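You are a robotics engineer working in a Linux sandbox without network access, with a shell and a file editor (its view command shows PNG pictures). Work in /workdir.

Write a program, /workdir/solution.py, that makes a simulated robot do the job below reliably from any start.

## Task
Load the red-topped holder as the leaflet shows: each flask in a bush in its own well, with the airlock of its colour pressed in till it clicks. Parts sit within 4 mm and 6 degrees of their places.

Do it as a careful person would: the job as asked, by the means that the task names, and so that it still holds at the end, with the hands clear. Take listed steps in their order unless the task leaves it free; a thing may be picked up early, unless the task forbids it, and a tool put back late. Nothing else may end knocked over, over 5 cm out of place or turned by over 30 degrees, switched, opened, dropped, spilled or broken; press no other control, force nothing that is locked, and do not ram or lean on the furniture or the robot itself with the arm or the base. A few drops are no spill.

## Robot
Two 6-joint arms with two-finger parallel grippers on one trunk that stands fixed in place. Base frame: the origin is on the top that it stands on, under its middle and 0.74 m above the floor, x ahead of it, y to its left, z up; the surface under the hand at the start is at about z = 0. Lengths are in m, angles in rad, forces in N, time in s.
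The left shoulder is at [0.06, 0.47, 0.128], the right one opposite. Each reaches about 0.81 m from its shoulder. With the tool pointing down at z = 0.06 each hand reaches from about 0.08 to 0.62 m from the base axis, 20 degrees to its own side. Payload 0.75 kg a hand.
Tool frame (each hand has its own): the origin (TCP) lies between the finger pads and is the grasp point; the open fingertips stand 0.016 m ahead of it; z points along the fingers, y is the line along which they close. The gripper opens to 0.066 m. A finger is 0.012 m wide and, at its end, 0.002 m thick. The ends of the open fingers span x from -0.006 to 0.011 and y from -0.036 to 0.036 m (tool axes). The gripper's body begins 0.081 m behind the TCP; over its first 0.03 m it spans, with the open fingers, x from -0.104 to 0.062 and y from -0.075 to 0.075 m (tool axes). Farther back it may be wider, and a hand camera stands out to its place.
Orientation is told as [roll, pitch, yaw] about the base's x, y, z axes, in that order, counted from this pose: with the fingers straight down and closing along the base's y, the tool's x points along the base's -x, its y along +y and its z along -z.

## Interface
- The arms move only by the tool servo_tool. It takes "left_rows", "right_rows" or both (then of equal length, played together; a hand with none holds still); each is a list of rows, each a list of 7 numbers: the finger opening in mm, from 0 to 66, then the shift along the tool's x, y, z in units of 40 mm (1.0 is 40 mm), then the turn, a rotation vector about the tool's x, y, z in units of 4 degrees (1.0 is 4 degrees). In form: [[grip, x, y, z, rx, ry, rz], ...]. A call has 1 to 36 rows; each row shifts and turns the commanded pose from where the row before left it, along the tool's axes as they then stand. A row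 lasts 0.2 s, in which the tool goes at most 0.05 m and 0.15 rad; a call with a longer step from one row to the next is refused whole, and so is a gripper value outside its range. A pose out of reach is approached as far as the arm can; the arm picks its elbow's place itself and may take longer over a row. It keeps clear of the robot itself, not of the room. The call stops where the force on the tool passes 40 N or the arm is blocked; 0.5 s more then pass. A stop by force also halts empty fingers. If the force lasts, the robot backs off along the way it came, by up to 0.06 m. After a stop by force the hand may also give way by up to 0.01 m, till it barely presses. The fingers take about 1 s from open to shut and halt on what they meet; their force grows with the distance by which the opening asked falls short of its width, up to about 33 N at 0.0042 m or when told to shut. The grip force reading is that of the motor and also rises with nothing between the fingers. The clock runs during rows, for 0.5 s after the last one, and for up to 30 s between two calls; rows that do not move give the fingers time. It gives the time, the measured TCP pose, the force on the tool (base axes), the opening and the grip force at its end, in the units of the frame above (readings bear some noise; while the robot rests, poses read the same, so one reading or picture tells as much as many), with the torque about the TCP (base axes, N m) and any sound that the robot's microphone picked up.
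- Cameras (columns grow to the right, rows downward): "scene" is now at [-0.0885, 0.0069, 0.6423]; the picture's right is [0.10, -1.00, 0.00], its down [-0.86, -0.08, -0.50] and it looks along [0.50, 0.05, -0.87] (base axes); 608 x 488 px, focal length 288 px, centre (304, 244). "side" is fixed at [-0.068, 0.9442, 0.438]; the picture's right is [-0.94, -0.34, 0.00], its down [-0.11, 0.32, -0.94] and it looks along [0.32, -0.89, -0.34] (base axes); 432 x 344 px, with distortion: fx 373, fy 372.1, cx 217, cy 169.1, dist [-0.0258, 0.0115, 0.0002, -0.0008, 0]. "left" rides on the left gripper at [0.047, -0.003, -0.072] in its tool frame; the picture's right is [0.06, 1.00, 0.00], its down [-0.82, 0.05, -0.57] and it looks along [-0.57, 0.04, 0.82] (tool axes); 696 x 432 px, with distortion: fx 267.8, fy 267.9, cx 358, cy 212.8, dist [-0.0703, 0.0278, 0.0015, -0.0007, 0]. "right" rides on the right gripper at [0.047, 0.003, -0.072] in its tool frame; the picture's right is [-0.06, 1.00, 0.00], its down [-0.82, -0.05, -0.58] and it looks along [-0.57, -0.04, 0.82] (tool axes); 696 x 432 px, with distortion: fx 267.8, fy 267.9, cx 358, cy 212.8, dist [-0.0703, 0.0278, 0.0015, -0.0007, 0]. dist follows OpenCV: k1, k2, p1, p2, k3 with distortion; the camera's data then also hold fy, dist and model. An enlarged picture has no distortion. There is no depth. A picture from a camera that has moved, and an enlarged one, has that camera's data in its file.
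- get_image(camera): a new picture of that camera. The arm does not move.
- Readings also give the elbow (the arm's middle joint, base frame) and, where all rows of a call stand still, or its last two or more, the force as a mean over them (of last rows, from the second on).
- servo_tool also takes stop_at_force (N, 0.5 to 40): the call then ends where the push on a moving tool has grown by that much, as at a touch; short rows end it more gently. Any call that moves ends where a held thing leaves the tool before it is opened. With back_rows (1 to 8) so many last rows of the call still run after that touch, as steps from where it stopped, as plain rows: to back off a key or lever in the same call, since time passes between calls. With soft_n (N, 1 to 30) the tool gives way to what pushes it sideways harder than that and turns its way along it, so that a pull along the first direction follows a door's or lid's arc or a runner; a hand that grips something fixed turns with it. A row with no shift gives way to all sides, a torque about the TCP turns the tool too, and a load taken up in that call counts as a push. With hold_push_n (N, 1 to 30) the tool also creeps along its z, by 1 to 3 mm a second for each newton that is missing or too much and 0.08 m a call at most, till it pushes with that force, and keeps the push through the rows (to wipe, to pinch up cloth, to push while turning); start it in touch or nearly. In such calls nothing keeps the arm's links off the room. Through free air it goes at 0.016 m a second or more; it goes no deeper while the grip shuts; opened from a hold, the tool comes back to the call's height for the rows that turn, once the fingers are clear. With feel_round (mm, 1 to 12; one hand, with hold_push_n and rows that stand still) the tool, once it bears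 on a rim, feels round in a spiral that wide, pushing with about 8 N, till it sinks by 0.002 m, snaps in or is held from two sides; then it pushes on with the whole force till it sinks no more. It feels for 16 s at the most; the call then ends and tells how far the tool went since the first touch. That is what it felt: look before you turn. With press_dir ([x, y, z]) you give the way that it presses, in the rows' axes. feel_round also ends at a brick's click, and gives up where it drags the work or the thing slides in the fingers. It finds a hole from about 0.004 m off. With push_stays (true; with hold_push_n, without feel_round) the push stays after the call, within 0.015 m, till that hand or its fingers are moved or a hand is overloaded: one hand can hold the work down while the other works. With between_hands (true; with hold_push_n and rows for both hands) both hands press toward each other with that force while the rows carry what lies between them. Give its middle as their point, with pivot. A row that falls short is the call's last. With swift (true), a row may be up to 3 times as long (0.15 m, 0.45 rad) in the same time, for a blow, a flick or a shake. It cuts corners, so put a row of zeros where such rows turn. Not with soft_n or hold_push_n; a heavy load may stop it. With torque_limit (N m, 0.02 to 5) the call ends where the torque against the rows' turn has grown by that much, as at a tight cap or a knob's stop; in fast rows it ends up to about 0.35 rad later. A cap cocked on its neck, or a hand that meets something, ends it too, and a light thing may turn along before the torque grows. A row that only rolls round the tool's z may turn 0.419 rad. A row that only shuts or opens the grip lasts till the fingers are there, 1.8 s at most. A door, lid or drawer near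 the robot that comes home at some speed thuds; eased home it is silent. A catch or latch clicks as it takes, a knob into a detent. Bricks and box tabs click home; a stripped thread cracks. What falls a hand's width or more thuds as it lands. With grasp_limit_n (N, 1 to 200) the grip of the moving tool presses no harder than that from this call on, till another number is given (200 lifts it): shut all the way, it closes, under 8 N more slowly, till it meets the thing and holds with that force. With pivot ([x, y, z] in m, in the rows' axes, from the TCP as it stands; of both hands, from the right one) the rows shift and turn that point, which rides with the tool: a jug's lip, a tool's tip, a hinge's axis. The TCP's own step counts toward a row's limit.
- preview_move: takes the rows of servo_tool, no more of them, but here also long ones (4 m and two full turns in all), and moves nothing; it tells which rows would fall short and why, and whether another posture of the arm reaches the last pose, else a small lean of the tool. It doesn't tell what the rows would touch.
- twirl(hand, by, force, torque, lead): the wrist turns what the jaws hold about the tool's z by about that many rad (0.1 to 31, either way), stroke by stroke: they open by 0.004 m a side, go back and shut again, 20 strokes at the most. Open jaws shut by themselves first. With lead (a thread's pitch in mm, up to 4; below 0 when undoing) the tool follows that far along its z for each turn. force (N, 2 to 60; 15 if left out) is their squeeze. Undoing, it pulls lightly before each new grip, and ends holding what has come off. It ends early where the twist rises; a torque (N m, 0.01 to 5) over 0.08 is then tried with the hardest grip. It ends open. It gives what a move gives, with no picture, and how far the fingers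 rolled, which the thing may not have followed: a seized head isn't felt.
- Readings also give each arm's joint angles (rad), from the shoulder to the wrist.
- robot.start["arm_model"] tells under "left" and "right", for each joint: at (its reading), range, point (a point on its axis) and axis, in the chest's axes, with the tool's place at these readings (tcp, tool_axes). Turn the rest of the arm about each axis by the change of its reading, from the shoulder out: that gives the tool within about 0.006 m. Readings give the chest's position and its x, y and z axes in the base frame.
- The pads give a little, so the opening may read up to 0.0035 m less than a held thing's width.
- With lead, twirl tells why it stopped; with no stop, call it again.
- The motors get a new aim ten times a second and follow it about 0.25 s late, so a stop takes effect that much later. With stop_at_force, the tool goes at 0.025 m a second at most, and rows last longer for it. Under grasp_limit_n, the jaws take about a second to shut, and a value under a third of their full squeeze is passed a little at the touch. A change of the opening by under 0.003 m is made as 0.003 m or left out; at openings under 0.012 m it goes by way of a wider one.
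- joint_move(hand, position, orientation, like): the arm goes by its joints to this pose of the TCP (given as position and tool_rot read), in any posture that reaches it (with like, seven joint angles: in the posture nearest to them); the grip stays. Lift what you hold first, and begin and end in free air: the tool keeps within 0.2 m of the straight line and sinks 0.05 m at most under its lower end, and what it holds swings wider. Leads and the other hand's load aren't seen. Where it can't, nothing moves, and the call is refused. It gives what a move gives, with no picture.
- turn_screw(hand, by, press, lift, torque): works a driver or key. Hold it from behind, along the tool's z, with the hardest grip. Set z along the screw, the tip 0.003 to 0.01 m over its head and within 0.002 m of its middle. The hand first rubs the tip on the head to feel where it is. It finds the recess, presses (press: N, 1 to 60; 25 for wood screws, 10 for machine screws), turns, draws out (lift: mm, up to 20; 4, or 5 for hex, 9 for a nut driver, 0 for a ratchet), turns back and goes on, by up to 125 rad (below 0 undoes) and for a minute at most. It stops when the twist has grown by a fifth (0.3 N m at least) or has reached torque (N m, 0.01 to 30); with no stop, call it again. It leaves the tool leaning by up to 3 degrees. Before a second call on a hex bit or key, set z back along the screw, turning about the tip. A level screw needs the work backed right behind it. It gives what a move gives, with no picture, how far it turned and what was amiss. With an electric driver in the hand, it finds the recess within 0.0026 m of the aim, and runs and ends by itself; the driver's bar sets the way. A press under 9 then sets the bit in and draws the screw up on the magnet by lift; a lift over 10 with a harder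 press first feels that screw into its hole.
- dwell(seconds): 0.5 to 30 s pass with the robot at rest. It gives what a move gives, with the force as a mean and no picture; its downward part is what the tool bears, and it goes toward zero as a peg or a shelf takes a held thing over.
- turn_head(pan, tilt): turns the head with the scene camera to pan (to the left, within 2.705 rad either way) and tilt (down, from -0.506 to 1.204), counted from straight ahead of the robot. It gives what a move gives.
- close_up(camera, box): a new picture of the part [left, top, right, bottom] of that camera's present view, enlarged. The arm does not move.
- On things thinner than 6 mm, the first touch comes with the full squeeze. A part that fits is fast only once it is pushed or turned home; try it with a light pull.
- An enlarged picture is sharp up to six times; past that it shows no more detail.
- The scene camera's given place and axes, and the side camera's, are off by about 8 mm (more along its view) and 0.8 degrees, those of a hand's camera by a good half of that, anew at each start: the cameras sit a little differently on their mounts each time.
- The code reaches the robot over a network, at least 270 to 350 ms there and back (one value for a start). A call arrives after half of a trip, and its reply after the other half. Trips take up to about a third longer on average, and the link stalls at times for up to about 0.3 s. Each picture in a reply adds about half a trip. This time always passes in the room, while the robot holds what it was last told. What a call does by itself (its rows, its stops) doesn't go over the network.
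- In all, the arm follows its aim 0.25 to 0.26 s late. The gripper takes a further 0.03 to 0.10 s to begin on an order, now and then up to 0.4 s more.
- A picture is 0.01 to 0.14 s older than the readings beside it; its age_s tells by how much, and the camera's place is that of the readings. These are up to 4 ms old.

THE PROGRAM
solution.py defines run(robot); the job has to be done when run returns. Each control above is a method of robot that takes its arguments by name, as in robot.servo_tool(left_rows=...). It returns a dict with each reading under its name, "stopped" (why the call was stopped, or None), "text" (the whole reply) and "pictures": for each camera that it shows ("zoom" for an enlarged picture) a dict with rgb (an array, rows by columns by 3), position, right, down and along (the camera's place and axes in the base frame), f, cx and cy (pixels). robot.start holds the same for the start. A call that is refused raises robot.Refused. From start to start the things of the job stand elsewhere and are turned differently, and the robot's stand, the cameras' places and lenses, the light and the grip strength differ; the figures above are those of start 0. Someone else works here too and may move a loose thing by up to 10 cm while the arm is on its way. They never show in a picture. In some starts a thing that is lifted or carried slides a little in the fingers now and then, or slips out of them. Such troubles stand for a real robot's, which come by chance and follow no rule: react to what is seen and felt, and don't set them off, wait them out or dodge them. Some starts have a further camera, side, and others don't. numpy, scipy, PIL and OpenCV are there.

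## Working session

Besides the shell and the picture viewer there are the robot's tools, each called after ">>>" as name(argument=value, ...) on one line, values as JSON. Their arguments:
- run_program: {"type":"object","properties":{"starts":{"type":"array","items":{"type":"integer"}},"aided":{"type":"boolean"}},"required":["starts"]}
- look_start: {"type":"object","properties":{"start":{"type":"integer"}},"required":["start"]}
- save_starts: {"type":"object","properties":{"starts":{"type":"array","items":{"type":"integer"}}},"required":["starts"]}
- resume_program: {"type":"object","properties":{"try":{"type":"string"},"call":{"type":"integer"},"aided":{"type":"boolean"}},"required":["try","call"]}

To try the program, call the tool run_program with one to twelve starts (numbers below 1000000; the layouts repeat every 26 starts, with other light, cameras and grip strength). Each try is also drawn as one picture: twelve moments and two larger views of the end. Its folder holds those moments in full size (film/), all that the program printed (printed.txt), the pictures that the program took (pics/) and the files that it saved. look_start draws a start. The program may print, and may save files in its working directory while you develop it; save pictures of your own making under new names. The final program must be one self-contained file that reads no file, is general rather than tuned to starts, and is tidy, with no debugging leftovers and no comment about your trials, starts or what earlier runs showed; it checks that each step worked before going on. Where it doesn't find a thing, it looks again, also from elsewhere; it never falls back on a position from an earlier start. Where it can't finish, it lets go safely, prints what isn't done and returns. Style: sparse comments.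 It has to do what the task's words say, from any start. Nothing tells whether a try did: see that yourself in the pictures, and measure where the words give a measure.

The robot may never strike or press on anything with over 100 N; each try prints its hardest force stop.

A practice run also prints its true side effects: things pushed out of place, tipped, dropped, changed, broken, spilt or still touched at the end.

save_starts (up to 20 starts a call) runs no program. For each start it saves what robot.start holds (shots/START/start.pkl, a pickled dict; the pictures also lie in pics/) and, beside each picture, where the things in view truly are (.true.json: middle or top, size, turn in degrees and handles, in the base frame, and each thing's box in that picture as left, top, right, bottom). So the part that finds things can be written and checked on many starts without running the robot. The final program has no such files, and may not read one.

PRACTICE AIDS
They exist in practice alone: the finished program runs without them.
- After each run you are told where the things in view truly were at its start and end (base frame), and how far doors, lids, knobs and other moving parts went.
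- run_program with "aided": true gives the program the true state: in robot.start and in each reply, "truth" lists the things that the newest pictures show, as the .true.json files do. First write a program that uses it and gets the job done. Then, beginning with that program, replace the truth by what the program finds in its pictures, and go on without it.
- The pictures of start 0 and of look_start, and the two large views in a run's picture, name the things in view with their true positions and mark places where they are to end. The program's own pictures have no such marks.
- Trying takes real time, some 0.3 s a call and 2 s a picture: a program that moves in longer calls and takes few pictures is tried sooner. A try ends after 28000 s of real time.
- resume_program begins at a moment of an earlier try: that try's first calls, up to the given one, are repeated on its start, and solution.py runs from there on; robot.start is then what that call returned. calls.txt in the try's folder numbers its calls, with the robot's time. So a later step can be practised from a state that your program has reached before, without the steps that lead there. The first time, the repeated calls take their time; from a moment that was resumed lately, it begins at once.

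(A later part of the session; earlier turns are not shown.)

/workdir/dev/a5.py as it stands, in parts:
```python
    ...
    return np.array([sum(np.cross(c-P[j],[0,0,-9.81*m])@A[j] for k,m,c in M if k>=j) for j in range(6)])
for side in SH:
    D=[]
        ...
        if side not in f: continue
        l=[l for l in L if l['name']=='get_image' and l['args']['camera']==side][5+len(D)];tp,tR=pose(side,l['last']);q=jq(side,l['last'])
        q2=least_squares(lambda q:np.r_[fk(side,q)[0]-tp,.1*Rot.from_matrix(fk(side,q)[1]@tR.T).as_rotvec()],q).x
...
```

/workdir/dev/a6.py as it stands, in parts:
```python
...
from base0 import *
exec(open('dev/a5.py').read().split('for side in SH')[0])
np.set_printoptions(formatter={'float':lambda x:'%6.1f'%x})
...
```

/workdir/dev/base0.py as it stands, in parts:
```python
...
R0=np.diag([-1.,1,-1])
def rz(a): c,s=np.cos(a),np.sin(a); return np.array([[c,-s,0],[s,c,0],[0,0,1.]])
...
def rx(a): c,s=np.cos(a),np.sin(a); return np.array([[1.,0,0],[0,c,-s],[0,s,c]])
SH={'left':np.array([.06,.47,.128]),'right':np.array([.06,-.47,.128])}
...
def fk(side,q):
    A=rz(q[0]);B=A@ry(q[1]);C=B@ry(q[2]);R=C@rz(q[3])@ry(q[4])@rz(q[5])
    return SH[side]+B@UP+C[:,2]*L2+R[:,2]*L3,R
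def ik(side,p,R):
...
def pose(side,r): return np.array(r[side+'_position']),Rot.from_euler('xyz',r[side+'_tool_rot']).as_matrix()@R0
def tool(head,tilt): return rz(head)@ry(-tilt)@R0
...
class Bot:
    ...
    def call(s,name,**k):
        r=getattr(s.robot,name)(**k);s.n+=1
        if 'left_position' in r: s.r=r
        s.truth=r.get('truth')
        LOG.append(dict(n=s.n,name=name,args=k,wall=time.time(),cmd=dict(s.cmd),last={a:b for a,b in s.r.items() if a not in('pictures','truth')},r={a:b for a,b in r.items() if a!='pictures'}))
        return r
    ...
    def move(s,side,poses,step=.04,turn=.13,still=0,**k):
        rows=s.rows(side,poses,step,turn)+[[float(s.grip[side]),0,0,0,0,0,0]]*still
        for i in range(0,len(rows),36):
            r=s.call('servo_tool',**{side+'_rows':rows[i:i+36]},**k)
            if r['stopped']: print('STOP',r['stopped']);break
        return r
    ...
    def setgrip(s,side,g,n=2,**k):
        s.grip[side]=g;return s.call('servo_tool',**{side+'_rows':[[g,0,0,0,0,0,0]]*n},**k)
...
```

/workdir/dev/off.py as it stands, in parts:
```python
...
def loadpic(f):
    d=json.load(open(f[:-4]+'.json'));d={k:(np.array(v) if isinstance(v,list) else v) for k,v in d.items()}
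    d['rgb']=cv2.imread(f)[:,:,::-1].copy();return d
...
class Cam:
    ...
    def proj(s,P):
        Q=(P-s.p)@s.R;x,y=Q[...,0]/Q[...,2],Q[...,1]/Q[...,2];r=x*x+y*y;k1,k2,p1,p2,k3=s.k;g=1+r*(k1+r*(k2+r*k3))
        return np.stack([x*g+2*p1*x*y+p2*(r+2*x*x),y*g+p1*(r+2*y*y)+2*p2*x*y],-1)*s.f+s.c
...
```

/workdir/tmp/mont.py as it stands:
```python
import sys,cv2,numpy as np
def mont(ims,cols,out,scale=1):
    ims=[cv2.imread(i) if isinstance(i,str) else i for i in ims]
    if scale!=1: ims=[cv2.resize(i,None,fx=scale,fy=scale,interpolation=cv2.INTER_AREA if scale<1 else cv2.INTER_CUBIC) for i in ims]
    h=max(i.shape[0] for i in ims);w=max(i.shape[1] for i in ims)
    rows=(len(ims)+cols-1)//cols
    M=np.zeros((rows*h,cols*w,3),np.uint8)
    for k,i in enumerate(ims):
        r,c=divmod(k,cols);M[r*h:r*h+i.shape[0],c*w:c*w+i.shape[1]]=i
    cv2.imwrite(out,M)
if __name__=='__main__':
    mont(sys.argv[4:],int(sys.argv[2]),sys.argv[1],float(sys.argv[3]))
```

View /workdir/tmp/a.png

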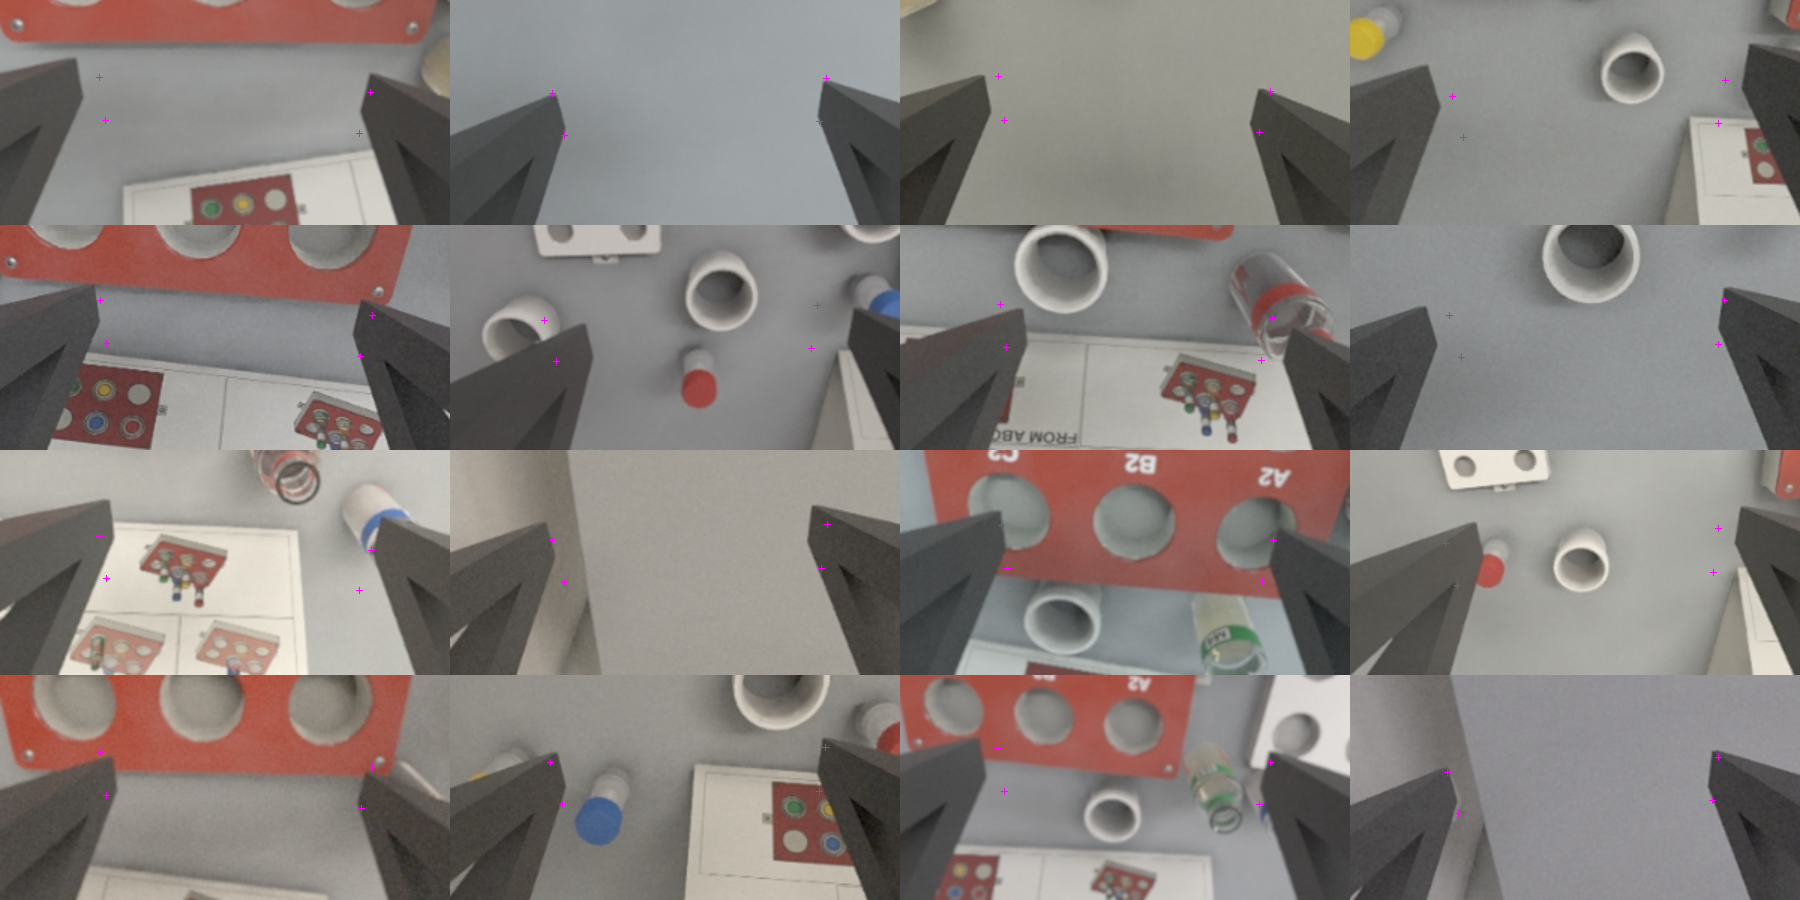

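```bash
cd /workdir; cat > dev/a8.py <<'E'
from off import *
from base0 import *
exec(open('dev/a5.py').read().split('for side in SH')[0])
TIP={'left':[(256,160.7),(260.7,184.7),(438.7,170),(434,193.3)],'right':[(251.3,154),(260,180.7),(466,140),(462,167.3)]}
TP=np.array([[.0055,-.0335,.016],[-.0055,-.0335,.016],[.0055,.0335,.016],[-.0055,.0335,.016]])
CAL={}
for side in SH:
    D=[];c=Cam(loadpic(f'runs/004_start1/pics/000_{side}.png'))
    for f,p,R,p0,R0_ in O:
        if side not in f: continue
        l=[l for l in L if l['name']=='get_image' and l['args']['camera']==side][5+len(D)];tp,tR=pose(side,l['last']);q=ik(side,tp,tR)
        D.append((q,p,R));mp,mR=tR.T@(p0-tp),tR.T@R0_
    def res(x):
        o=[]
        c.p=mp+x[6:9];c.R=Rot.from_rotvec(x[9:12]).as_matrix()@mR
        for q,p,R in D:
            tp,tR=fk(side,q+x[:6])
            B=Rot.from_rotvec(x[15:18]).as_matrix();tp=SH[side]+B@(tp-SH[side])+x[12:15];tR=B@tR
            o.append(np.r_[(tp+tR@c.p-p)*1000,Rot.from_matrix(tR@c.R@R.T).as_rotvec()*250])
        return np.array(o),(c.proj(TP)-TIP[side]).ravel()
    r=least_squares(lambda x:np.r_[res(x)[0].ravel()*2,res(x)[1],x/np.repeat([.05,.05,.005,.008,.003,.01],3)],np.zeros(18));E,t=res(r.x)
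    print(side,E.std(0),t,r.x*1000,sep='\n');CAL[side]=r.x.tolist()
open('dev/cal1.py','w').write(f'CAL={CAL}\n')
E
python3 dev/a8.py
cat > dev/e2.py <<'E'
def tfk(side,q):
    x=np.array(CAL[side]);tp,tR=fk(side,q+x[:6]);B=Rot.from_rotvec(x[15:18]).as_matrix()
    return SH[side]+B@(tp-SH[side])+x[12:15],B@tR
def tik(side,p,R):
    x=np.array(CAL[side]);B=Rot.from_rotvec(x[15:18]).as_matrix()
    return ik(side,B.T@(np.array(p)-x[12:15]-SH[side])+SH[side],B.T@R)-x[:6]
FR=np.array([.0025,.012,.009,.002,.004,.003])
def main(b):
    np.set_printoptions(precision=1,suppress=True,linewidth=200)
    for s in SH:b.cmd[s]=(b.cmd[s][0],R0)
    lag={s:np.zeros(6) for s in SH}
    def qnow(s):return ik(s,*pose(s,b.r))
    def show(tag,s,p=None):
        r=b.r;P=tfk(s,qnow(s))[0]
        print(b.n,tag,'t',r['t'],'at',P*1e3,'err',None if p is None else (P-p)*1e3,'lag',(ik(s,*b.cmd[s])-qnow(s))*1e3,'F',r[s+'_ft_force'],'w',r[s+'_gripper_width'],r[s+'_grasp_force'],{k:v for k,v in r.items() if k not in b.robot.start and 'allow' not in k},r['stopped'])
    def go(s,p,R,fix=0,step=.04,joint=False):
        p=np.array(p,float);qd=tik(s,p,R);q0=qnow(s);p0,_=tfk(s,q0)
        if joint: n=int(np.abs(qd-q0).max()/.08)+1;Q=[q0+(qd-q0)*(i+1)/n for i in range(n)]
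        else: n=int(np.linalg.norm(p-p0)/step)+1;Q=[tik(s,p0+(p-p0)*(i+1)/n,R) for i in range(n)]
        P=[]
        for a,c in zip([q0]+Q,Q):
            lag[s]=np.clip(lag[s]+(c-a)*2,-FR,FR);P.append(fk(s,c+lag[s]))
        b.move(s,P,step=.049,turn=.149);show('go',s,p)
        for i in range(fix):
            e=qd-qnow(s);new=np.clip(lag[s]+e*1.5,-FR,FR);qc=ik(s,*b.cmd[s])+e+new-lag[s];lag[s]=new
            b.move(s,[fk(s,qc)]);show('  fix',s,p)
    sc=b.robot.start['pictures']['scene']
    def zoom(p,w=110,name=None,near=None):
        d=np.array(p)-sc['position'];u=sc['cx']+sc['f']*(d@sc['right'])/(d@sc['along'])-4;v=sc['cy']+sc['f']*(d@sc['down'])/(d@sc['along'])
        u=np.clip(u,w/2,608-w/2);v=max(v,w*.4)
        r=b.call('close_up',camera='scene',box=[int(u-w/2),int(v-w*.4),int(u+w/2),int(v+w*.4)]);tr(p,name)
    def tr(p,name):
        for t in b.truth or []:
            if name and name in t['name'] and np.linalg.norm((np.array(t['centre'])-p)[:2])<.04:print('      TRUE',t['name'],t['centre'],t['tilt'],t['foot_top_z'])
    def pics(s,name):
        p=tfk(s,qnow(s))[0];b.call('get_image',camera=s);tr(p,name);zoom(p-[0,0,.03])
    def out(s,p,tilt,dh=0):return tool(np.arctan2(p[1]-SH[s][1],p[0]-.06)+dh,tilt)
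    s='left'
    for R in (tool(0,.5),tool(-1.3,.4)@rx(-.3),tool(-1.3,.9)@rz(-2.6)):
        p=[.24,.1,.22];go(s,p,R,joint=True);zoom(p-R[:,2]*.09,190)
    go(s,[.3,.47,.25],R0,joint=True)
    W=np.array([.2162,-.085])
    def job(s,name,xy,zg,w,zin,depth,tilt,dh,W,ztr):
        R=out(s,xy,tilt,dh);b.grip[s]=66
        go(s,[*xy,ztr],R,joint=True);go(s,[*xy,zg+.06],R);pics(s,name);go(s,[*xy,zg+.03],R,fix=1);go(s,[*xy,zg],R,fix=1,step=.015);pics(s,name)
        b.setgrip(s,0,1);show('shut',s);pics(s,name)
        go(s,[*xy,ztr],R);pics(s,name);R=out(s,W,tilt)
        go(s,[*W,ztr],R,joint=True);go(s,[*W,zg+zin+.012],R,fix=2);pics(s,name)
        for d in depth:
            go(s,[*W,zg+zin-d],R,step=.006);b.call('get_image',camera=s);tr(np.r_[W,0],name)
        return R
    def leave(s,name,R,W,g,z):
        b.setgrip(s,g,1);show('open',s);go(s,[*W,z],R);pics(s,name);go(s,[.3,SH[s][1],.28],R0,joint=True);b.call('get_image',camera=s);zoom([*W,.1],name=name)
    R=job('right','bush',[.214,-.19],.051,60,.044,(.0,.01,.022),0,-1.2,W,.17);leave('right','bush',R,W,66,.2)
    R=job('left','green banded',[.348,.414],.118,28,.056,(0,.012,.03,.048),.4,0,W,.23);leave('left','green banded',R,W,50,.22)
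    s='right';R=job(s,'yellow topped',[.345,-.512],.072,32,.134,(0,.006,.012),.25,0,W,.25)
    for f in (8,15,24):
        b.call('servo_tool',right_rows=[[0,0,0,0,0,0,0]]*10,hold_push_n=f,press_dir=(R.T@[0,0,-1]).tolist());show('push',s);print(b.r['text'][:200]);pics(s,'yellow topped')
    b.setgrip(s,50,1);show('open',s);b.cmd[s]=pose(s,b.r)
    leave(s,'yellow topped',R,W,50,.28)
    print('.'*2500)
E
cat dev/base0.py dev/cal1.py dev/e2.py > solution.py
```

```text
left
[0.5  0.44 0.28 0.29 0.33 0.2 ]
[ 2.55  2.83  2.    4.31 -1.93  2.72 -3.35  3.88]
[  37.06   -0.41   -2.38 -116.18   12.83    9.22    2.3     3.4    -2.03   -1.47   -6.89    0.11    1.3     4.19   -3.12   -0.77   -5.35    1.48]
right
[0.73 0.58 0.53 0.49 0.5  0.17]
[ 3.49  2.77  3.67  5.43 -2.6   3.25 -3.44  6.99]
[ -0.11 -10.62  -1.1    5.26 -12.64 -51.07  -8.48   0.11   7.36  -0.51  -5.08   7.5   -1.55  -0.09  -2.88  -9.57   3.05  -0.  ]
```

>>> run_program(starts=[1], aided=true)

```text
start 1: the program ran to its end; ended at 146 s after 124 calls; force stops 0; side effects: none; picture: runs/005_start1/film.png
truly, at the start (base frame, m): well bush middle [0.214, -0.19, 0.025], turned 10.0 degrees; red banded flask middle [0.126, -0.081, 0.064], turned 143.0 degrees; well bush middle [0.406, -0.109, 0.025], turned -12.0 degrees; yellow banded flask middle [0.413, 0.289, 0.064], turned 31.0 degrees; well bush middle [0.288, -0.302, 0.025], turned 152.0 degrees; blue banded flask middle [0.073, 0.093, 0.064], turned 128.0 degrees; well bush middle [0.395, -0.274, 0.025], turned 106.0 degrees; green banded flask middle [0.348, 0.414, 0.064], turned 169.0 degrees; red topped airlock middle [0.063, -0.191, 0.04], turned -17.0 degrees; yellow topped airlock middle [0.345, -0.512, 0.04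], turned -15.0 degrees; blue topped airlock middle [0.237, -0.544, 0.04], turned -163.0 degrees; green topped airlock middle [0.231, -0.516, 0.015], turned 88.0 degrees
truly, at the end (base frame, m): well bush middle [0.217, -0.084, 0.033], turned 79.0 degrees; red banded flask middle [0.126, -0.081, 0.064], turned 143.0 degrees; well bush middle [0.406, -0.109, 0.025], turned -12.0 degrees; yellow banded flask middle [0.413, 0.289, 0.064], turned 31.0 degrees; well bush middle [0.288, -0.302, 0.025], turned 152.0 degrees; blue banded flask middle [0.073, 0.093, 0.064], turned 128.0 degrees; well bush middle [0.395, -0.274, 0.025], turned 106.0 degrees; green banded flask middle [0.217, -0.083, 0.07], turned 106.0 degrees; red topped airlock middle [0.063, -0.191, 0.04], turned -17.0 degrees; yellow topped airlock middle [0.218, -0.083, 0.16], turned 60.0 degrees; blue topped airlock middle [0.237, -0.544, 0.04], turned -163.0 degrees; green topped airlock middle [0.231, -0.516, 0.015], turned 88.0 degrees
.............................................................................................................................................................................................................................................................................................................................................................................................................................................................................................................................................................................................................................................................................................................................................................................................................................................................................................................................................................................................................................................................................................................................................................................................................................................................................................................................................................................................................................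......................................................................................................................................................................................................................................................................................................................................................................................................................................................................................................................................................................................................................................................................................................................................................................................................................................................................................................................................................................................................................................................................................................................................................................
```

```bash
cd /workdir; d=$(ls -d runs/* | tail -1); echo $d; cut -c1-230 $d/printed.txt | sed -e 's/  */ /g' -e 's/ {} None//' -e 's/lag \[[^]]*\]//'
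```

```text
runs/005_start1
1 go t 4.3 at [239.9 99.4 217. ] err [-0.1 -0.6 -3. ]  F [-1.1, 4.5, -2.1] w 0.066 0.1
3 go t 9.0 at [239.4 99.9 213.8] err [-0.6 -0.1 -6.2]  F [0.9, -5.7, 2.2] w 0.066 0.1
5 go t 14.9 at [239. 100. 215.8] err [-1. -0. -4.2]  F [2.2, -4.6, 0.6] w 0.066 0.0
7 go t 21.2 at [299.9 470.3 251.1] err [-0.1 0.3 1.1]  F [0.2, 0.0, -3.2] w 0.066 0.0
8 go t 23.6 at [ 214.2 -192. 167.9] err [ 0.2 -2. -2.1]  F [-0.3, -0.3, 1.3] w 0.066 0.1
9 go t 24.8 at [ 213. -192.2 109.4] err [-1. -2.2 -1.6]  F [0.2, 1.1, 1.2] w 0.066 0.1
 TRUE well bush [0.214, -0.19, 0.025] 0 [0.0, 0.05]
12 go t 26.8 at [ 212.6 -192.9 79.8] err [-1.4 -2.9 -1.2]  F [0.4, 0.9, 2.0] w 0.066 0.1
13 fix t 27.8 at [ 213.1 -191.2 78.3] err [-0.9 -1.2 -2.7]  F [-0.5, -0.8, 1.8] w 0.066 0.0
14 go t 29.0 at [ 212.8 -192.8 49.3] err [-1.2 -2.8 -1.7]  F [0.0, 0.1, 2.0] w 0.066 0.1
15 fix t 30.0 at [ 213.7 -191.3 48.2] err [-0.3 -1.3 -2.8]  F [0.4, 0.3, 0.8] w 0.066 0.0
 TRUE well bush [0.214, -0.191, 0.025] 0 [0.0, 0.05]
18 shut t 32.6 at [ 214. -190.9 48.1] err None  F [-0.9, -0.3, 0.0] w 0.0568 32.9 {'left_mean force': [1.29, 0.05, -0.67], 'right_mean force': [-0.07, 0.17, 0.74]} None
 TRUE well bush [0.214, -0.191, 0.025] 0 [0.0, 0.05]
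21 go t 35.1 at [ 213.5 -191.5 164.6] err [-0.5 -1.5 -5.4]  F [0.3, 0.6, -2.9] w 0.0568 32.5
 TRUE well bush [0.213, -0.192, 0.142] 1 [0.117, 0.168]
24 go t 40.1 at [216.2 -86.9 166.2] err [ 0. -1.9 -3.8]  F [-2.3, -4.0, -1.2] w 0.0568 32.8
25 go t 41.3 at [214.4 -87.4 102.4] err [-1.8 -2.4 -4.6]  F [0.9, 0.7, 1.0] w 0.0568 32.9
26 fix t 42.3 at [215.7 -86.6 101.2] err [-0.5 -1.6 -5.8]  F [1.3, 1.1, -0.5] w 0.0568 32.5
27 fix t 43.3 at [217.7 -83.5 106.9] err [ 1.5 1.5 -0.1]  F [-0.5, 0.0, -2.4] w 0.0568 33.1
 TRUE well bush [0.217, -0.083, 0.085] 1 [0.059, 0.11]
30 go t 45.7 at [216.2 -87.9 93.9] err [-0. -2.9 -1.1]  F [0.4, 0.5, 5.3] w 0.0568 33.0
 TRUE well bush [0.216, -0.088, 0.071] 1 [0.045, 0.096]
32 go t 47.3 at [217.8 -83.8 90.4] err [1.6 1.2 5.4]  F [2.3, 5.5, 13.8] w 0.0568 32.8
 TRUE well bush [0.217, -0.085, 0.068] 7 [0.038, 0.097]
34 go t 49.2 at [216.5 -85.7 70.8] err [ 0.3 -0.7 -2.2]  F [2.2, 4.5, 3.6] w 0.0568 32.8
 TRUE well bush [0.216, -0.086, 0.048] 0 [0.023, 0.073]
36 open t 50.9 at [216.1 -87.2 68.1] err None  F [0.1, -0.1, 0.6] w 0.066 0.1 {'left_mean force': [0.94, 0.08, -0.04], 'right_mean force': [0.46, 1.26, 1.51]} None
37 go t 52.5 at [216.3 -85.9 191. ] err [ 0.1 -0.9 -9. ]  F [0.5, 0.4, -2.2] w 0.066 0.0
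 TRUE well bush [0.216, -0.085, 0.033] 0 [0.008, 0.058]
40 go t 57.3 at [ 300. -470.2 279.1] err [-0. -0.2 -0.9]  F [3.2, 0.0, 1.5] w 0.066 0.1
 TRUE well bush [0.216, -0.085, 0.033] 0 [0.008, 0.058]
43 go t 60.5 at [347.2 415.2 230. ] err [-0.8 1.2 -0. ]  F [3.6, -1.0, 2.3] w 0.066 0.0
44 go t 61.7 at [346.9 414.5 178.9] err [-1.1 0.5 0.9]  F [-0.4, 0.4, 2.2] w 0.066 0.0
 TRUE green banded flask [0.348, 0.414, 0.064] 0 [0.0, 0.128]
47 go t 63.7 at [346.6 413. 148.8] err [-1.4 -1. 0.8]  F [0.5, -0.3, 3.0] w 0.066 0.1
48 fix t 64.7 at [348.3 414.4 145.4] err [ 0.3 0.4 -2.6]  F [2.4, -0.8, 1.3] w 0.066 0.1
49 go t 65.9 at [346.3 414.9 118.5] err [-1.7 0.9 0.5]  F [0.8, 1.1, 2.7] w 0.066 0.0
50 fix t 66.9 at [347.6 412.5 116.6] err [-0.4 -1.5 -1.4]  F [1.4, -0.9, 1.8] w 0.066 0.1
 TRUE green banded flask [0.348, 0.414, 0.064] 0 [0.0, 0.128]
53 shut t 69.5 at [348.6 413. 117.5] err None  F [-1.6, 1.4, 9.9] w 0.0306 33.4 {'left_mean force': [-0.18, 0.14, 6.79], 'right_mean force': [2.36, 0.13, 1.1]} None
 TRUE green banded flask [0.349, 0.413, 0.064] 1 [0.0, 0.129]
56 go t 72.1 at [346.8 414.1 227.7] err [-1.2 0.1 -2.3]  F [0.6, -0.1, -4.0] w 0.0279 33.3
 TRUE green banded flask [0.349, 0.415, 0.173] 1 [0.109, 0.238]
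59 go t 77.0 at [215.6 -84.5 219.2] err [ -0.6 0.5 -10.8]  F [-2.7, 7.9, -5.3] w 0.0279 33.0
60 go t 78.0 at [215.3 -85.1 165.6] err [ -0.9 -0.1 -20.4]  F [2.2, -8.4, -0.2] w 0.0279 33.3
61 fix t 79.1 at [215.9 -84.2 182.1] err [-0.3 0.8 -3.9]  F [1.0, -4.5, -2.2] w 0.0279 32.5
62 fix t 80.1 at [217.3 -84.9 187.6] err [1.1 0.1 1.6]  F [1.5, -4.2, -1.8] w 0.0279 33.3
 TRUE green banded flask [0.218, -0.087, 0.134] 3 [0.069, 0.199]
65 go t 82.4 at [216. -82.6 173.5] err [-0.2 2.4 -0.5]  F [1.1, -2.8, 0.4] w 0.0279 33.1
 TRUE green banded flask [0.217, -0.084, 0.12] 2 [0.055, 0.184]
67 go t 84.1 at [214.8 -82.2 156.1] err [-1.4 2.8 -5.9]  F [0.0, -1.3, 0.1] w 0.0279 33.2
 TRUE green banded flask [0.216, -0.083, 0.102] 1 [0.038, 0.167]
69 go t 86.0 at [216. -82.1 134.9] err [-0.2 2.9 -9.1]  F [0.7, -0.4, -0.4] w 0.0279 32.5
 TRUE green banded flask [0.217, -0.083, 0.08] 1 [0.016, 0.145]
71 go t 87.7 at [216.7 -83.3 123.9] err [ 0.5 1.7 -2.1]  F [0.5, -1.4, 7.0] w 0.0279 32.6
 TRUE green banded flask [0.218, -0.084, 0.07] 0 [0.006, 0.134]
73 open t 89.5 at [216.8 -82.7 122.7] err None  F [0.6, -0.7, 2.0] w 0.0498 0.0 {'left_mean force': [0.23, -1.24, 2.89], 'right_mean force': [1.22, -0.38, 0.25]} None
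74 go t 91.0 at [217.1 -84.5 211.2] err [ 0.9 0.5 -8.8]  F [-1.5, 8.5, -2.9] w 0.0498 0.1
 TRUE green banded flask [0.218, -0.084, 0.07] 0 [0.006, 0.134]
77 go t 96.3 at [300.4 468.6 281.5] err [ 0.4 -1.4 1.5]  F [2.8, 0.4, 1.3] w 0.0498 0.0
 TRUE green banded flask [0.218, -0.084, 0.07] 0 [0.006, 0.134]
80 go t 99.0 at [ 343.1 -512.7 248. ] err [-1.9 -0.7 -2. ]  F [4.2, 0.7, 2.0] w 0.066 0.0
81 go t 100.7 at [ 342.7 -513.5 130. ] err [-2.3 -1.5 -2. ]  F [-1.1, -0.5, 1.7] w 0.066 0.1
 TRUE yellow topped airlock [0.345, -0.512, 0.04] 0 [0.0, 0.079]
84 go t 102.6 at [ 343. -513.8 101.9] err [-2. -1.8 -0.1]  F [-0.3, -0.1, 2.5] w 0.066 0.0
85 fix t 103.6 at [ 344.8 -510.8 99.5] err [-0.2 1.2 -2.5]  F [0.9, 0.0, 2.4] w 0.066 0.1
86 go t 104.8 at [ 342.3 -512.3 70.7] err [-2.7 -0.3 -1.3]  F [0.9, 0.6, 2.2] w 0.066 0.1
87 fix t 105.8 at [ 344. -511.7 70.1] err [-1. 0.3 -1.9]  F [-0.4, -0.2, 1.2] w 0.066 0.0
 TRUE yellow topped airlock [0.345, -0.512, 0.04] 0 [0.0, 0.079]
90 shut t 108.4 at [ 344.1 -511.9 70. ] err None  F [0.7, 0.7, 1.5] w 0.0304 33.0 {'left_mean force': [1.75, -0.46, 0.39], 'right_mean force': [-0.41, 0.04, 1.31]} None
 TRUE yellow topped airlock [0.345, -0.512, 0.04] 0 [0.0, 0.079]
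93 go t 111.1 at [ 345.7 -512.9 248.1] err [ 0.7 -0.9 -1.9]  F [0.8, -1.2, -1.7] w 0.0304 32.8
 TRUE yellow topped airlock [0.348, -0.515, 0.219] 0 [0.179, 0.258]
96 go t 116.2 at [217.7 -87. 245.9] err [ 1.5 -2. -4.1]  F [-1.6, -3.9, -2.3] w 0.0304 33.2
97 go t 117.2 at [216.2 -85.5 213.4] err [-0. -0.5 -4.6]  F [2.7, 3.0, 1.3] w 0.0304 33.8
98 fix t 118.5 at [215.4 -85.1 213.7] err [-0.8 -0.1 -4.3]  F [1.7, 5.4, 0.9] w 0.0304 33.2
99 fix t 119.5 at [216.8 -86.1 216.3] err [ 0.6 -1.1 -1.7]  F [-0.3, 0.0, -2.5] w 0.0304 33.3
 TRUE yellow topped airlock [0.218, -0.083, 0.189] 1 [0.149, 0.229]
102 go t 121.7 at [215.3 -87.6 204.4] err [-0.9 -2.6 -1.6]  F [0.3, 1.4, 2.4] w 0.0304 32.9
 TRUE yellow topped airlock [0.217, -0.085, 0.177] 1 [0.137, 0.217]
104 go t 123.1 at [215.6 -86.9 194.9] err [-0.6 -1.9 -5.1]  F [-0.2, 0.9, 2.0] w 0.0304 32.7
 TRUE yellow topped airlock [0.217, -0.085, 0.167] 1 [0.127, 0.207]
106 go t 124.6 at [216.1 -86.5 189.3] err [-0.1 -1.5 -4.7]  F [0.3, 1.5, 0.7] w 0.0304 32.8
 TRUE yellow topped airlock [0.217, -0.084, 0.161] 1 [0.122, 0.201]
108 push t 127.9 at [216.2 -86. 187.4] err None  F [1.4, 2.1, 11.2] w 0.0304 33.0 {'left_mean force': [0.98, -0.13, 0.03], 'right_mean force': [0.38, 0.77, 9.23]} None
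t: 127.9
left_position: [0.2996, 0.4795, 0.2834]
left_tool_rot: [0.121, 0.002, -0.003]
left_ft_force: [-0.3, 0.2, -0.1]
left_mean force: [0.98, -0.13, 0.03]
left_ft_torque: [-0.01, -0.04, 0.04]
left_g
 TRUE yellow topped airlock [0.217, -0.084, 0.16] 1 [0.12, 0.199]
111 push t 131.6 at [216.4 -85.4 187.3] err None  F [1.0, 1.2, 17.0] w 0.0304 32.8 {'left_mean force': [0.93, 0.25, 0.15], 'right_mean force': [0.04, 1.2, 15.74]} None
t: 131.6
left_position: [0.2995, 0.4796, 0.2835]
left_tool_rot: [0.121, 0.0, -0.003]
left_ft_force: [0.8, -0.7, 1.3]
left_mean force: [0.93, 0.25, 0.15]
left_ft_torque: [0.01, -0.01, 0.03]
left_grippe
 TRUE yellow topped airlock [0.217, -0.083, 0.16] 1 [0.12, 0.199]
114 push t 135.3 at [217.2 -83.8 187.1] err None  F [0.2, -1.3, 26.3] w 0.0304 33.1 {'left_mean force': [0.84, -0.22, 0.14], 'right_mean force': [-0.08, -0.47, 24.61]} None
t: 135.3
left_position: [0.2994, 0.4796, 0.2836]
left_tool_rot: [0.121, 0.0, -0.003]
left_ft_force: [1.0, 0.4, 1.0]
left_mean force: [0.84, -0.22, 0.14]
left_ft_torque: [0.01, 0.01, -0.01]
left_grippe
 TRUE yellow topped airlock [0.218, -0.081, 0.16] 1 [0.12, 0.2]
117 open t 137.5 at [216.9 -86.3 169. ] err None  F [1.0, 0.3, 1.7] w 0.0503 0.1 {'left_mean force': [0.83, -0.17, 0.24], 'right_mean force': [-0.09, 0.22, 6.69]} None
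118 open t 138.5 at [216.8 -86.4 168.6] err None  F [0.0, 0.3, 0.6] w 0.0503 0.0 {'left_mean force': [1.27, -0.05, 0.2], 'right_mean force': [0.23, 0.1, 1.16]} None
119 go t 139.9 at [215.9 -86.2 271.6] err [-0.3 -1.2 -8.4]  F [-0.9, -4.8, -3.0] w 0.0503 0.0
 TRUE yellow topped airlock [0.218, -0.083, 0.16] 0 [0.12, 0.199]
122 go t 144.6 at [ 300.9 -470.5 274.4] err [ 0.9 -0.5 -5.6]  F [3.0, 0.2, 1.7] w 0.0503 0.0
 TRUE yellow topped airlock [0.218, -0.083, 0.16] 0 [0.12, 0.199]
......................................................................................................................................................................................................................................
```

```bash
cd /workdir; python3 -c "
import pickle,numpy as np,sys,glob
L=pickle.load(open('runs/005_start1/log.pkl','rb'))
K=set()
for l in L:
    for line in l['r']['text'].split('\n'):
        k=line.split(':')[0]
        if k not in K and 'times;' not in k: K.add(k);print(l['n'],line[:100]) if l['n']>1 else 0
sys.path.insert(0,'tmp')
from mont import *
f=sorted(glob.glob('runs/005_start1/pics/*zoom.png'))
mont(f[:3]+[f[i] for i in (6,7,8,13,15,16,21,23,25)],3,'tmp/a.png')
f=[i for i in sorted(glob.glob('runs/005_start1/pics/*.png'))[4:] if 'zoom' not in i];print(len(f))
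mont([cv2.imread(f[i])[:300,120:580] for i in (0,1,2,4,6,8,10,11,12,13,14,16,19,21,22,24,25,26,29,32)],4,'tmp/b.png')
"
```

```text
8 right joints allow a turn about the tool's z of: [1.745, -4.189]
10 taken
18 left_mean force: [1.29, 0.05, -0.67]
18 right_mean force: [-0.07, 0.17, 0.74]
34
```

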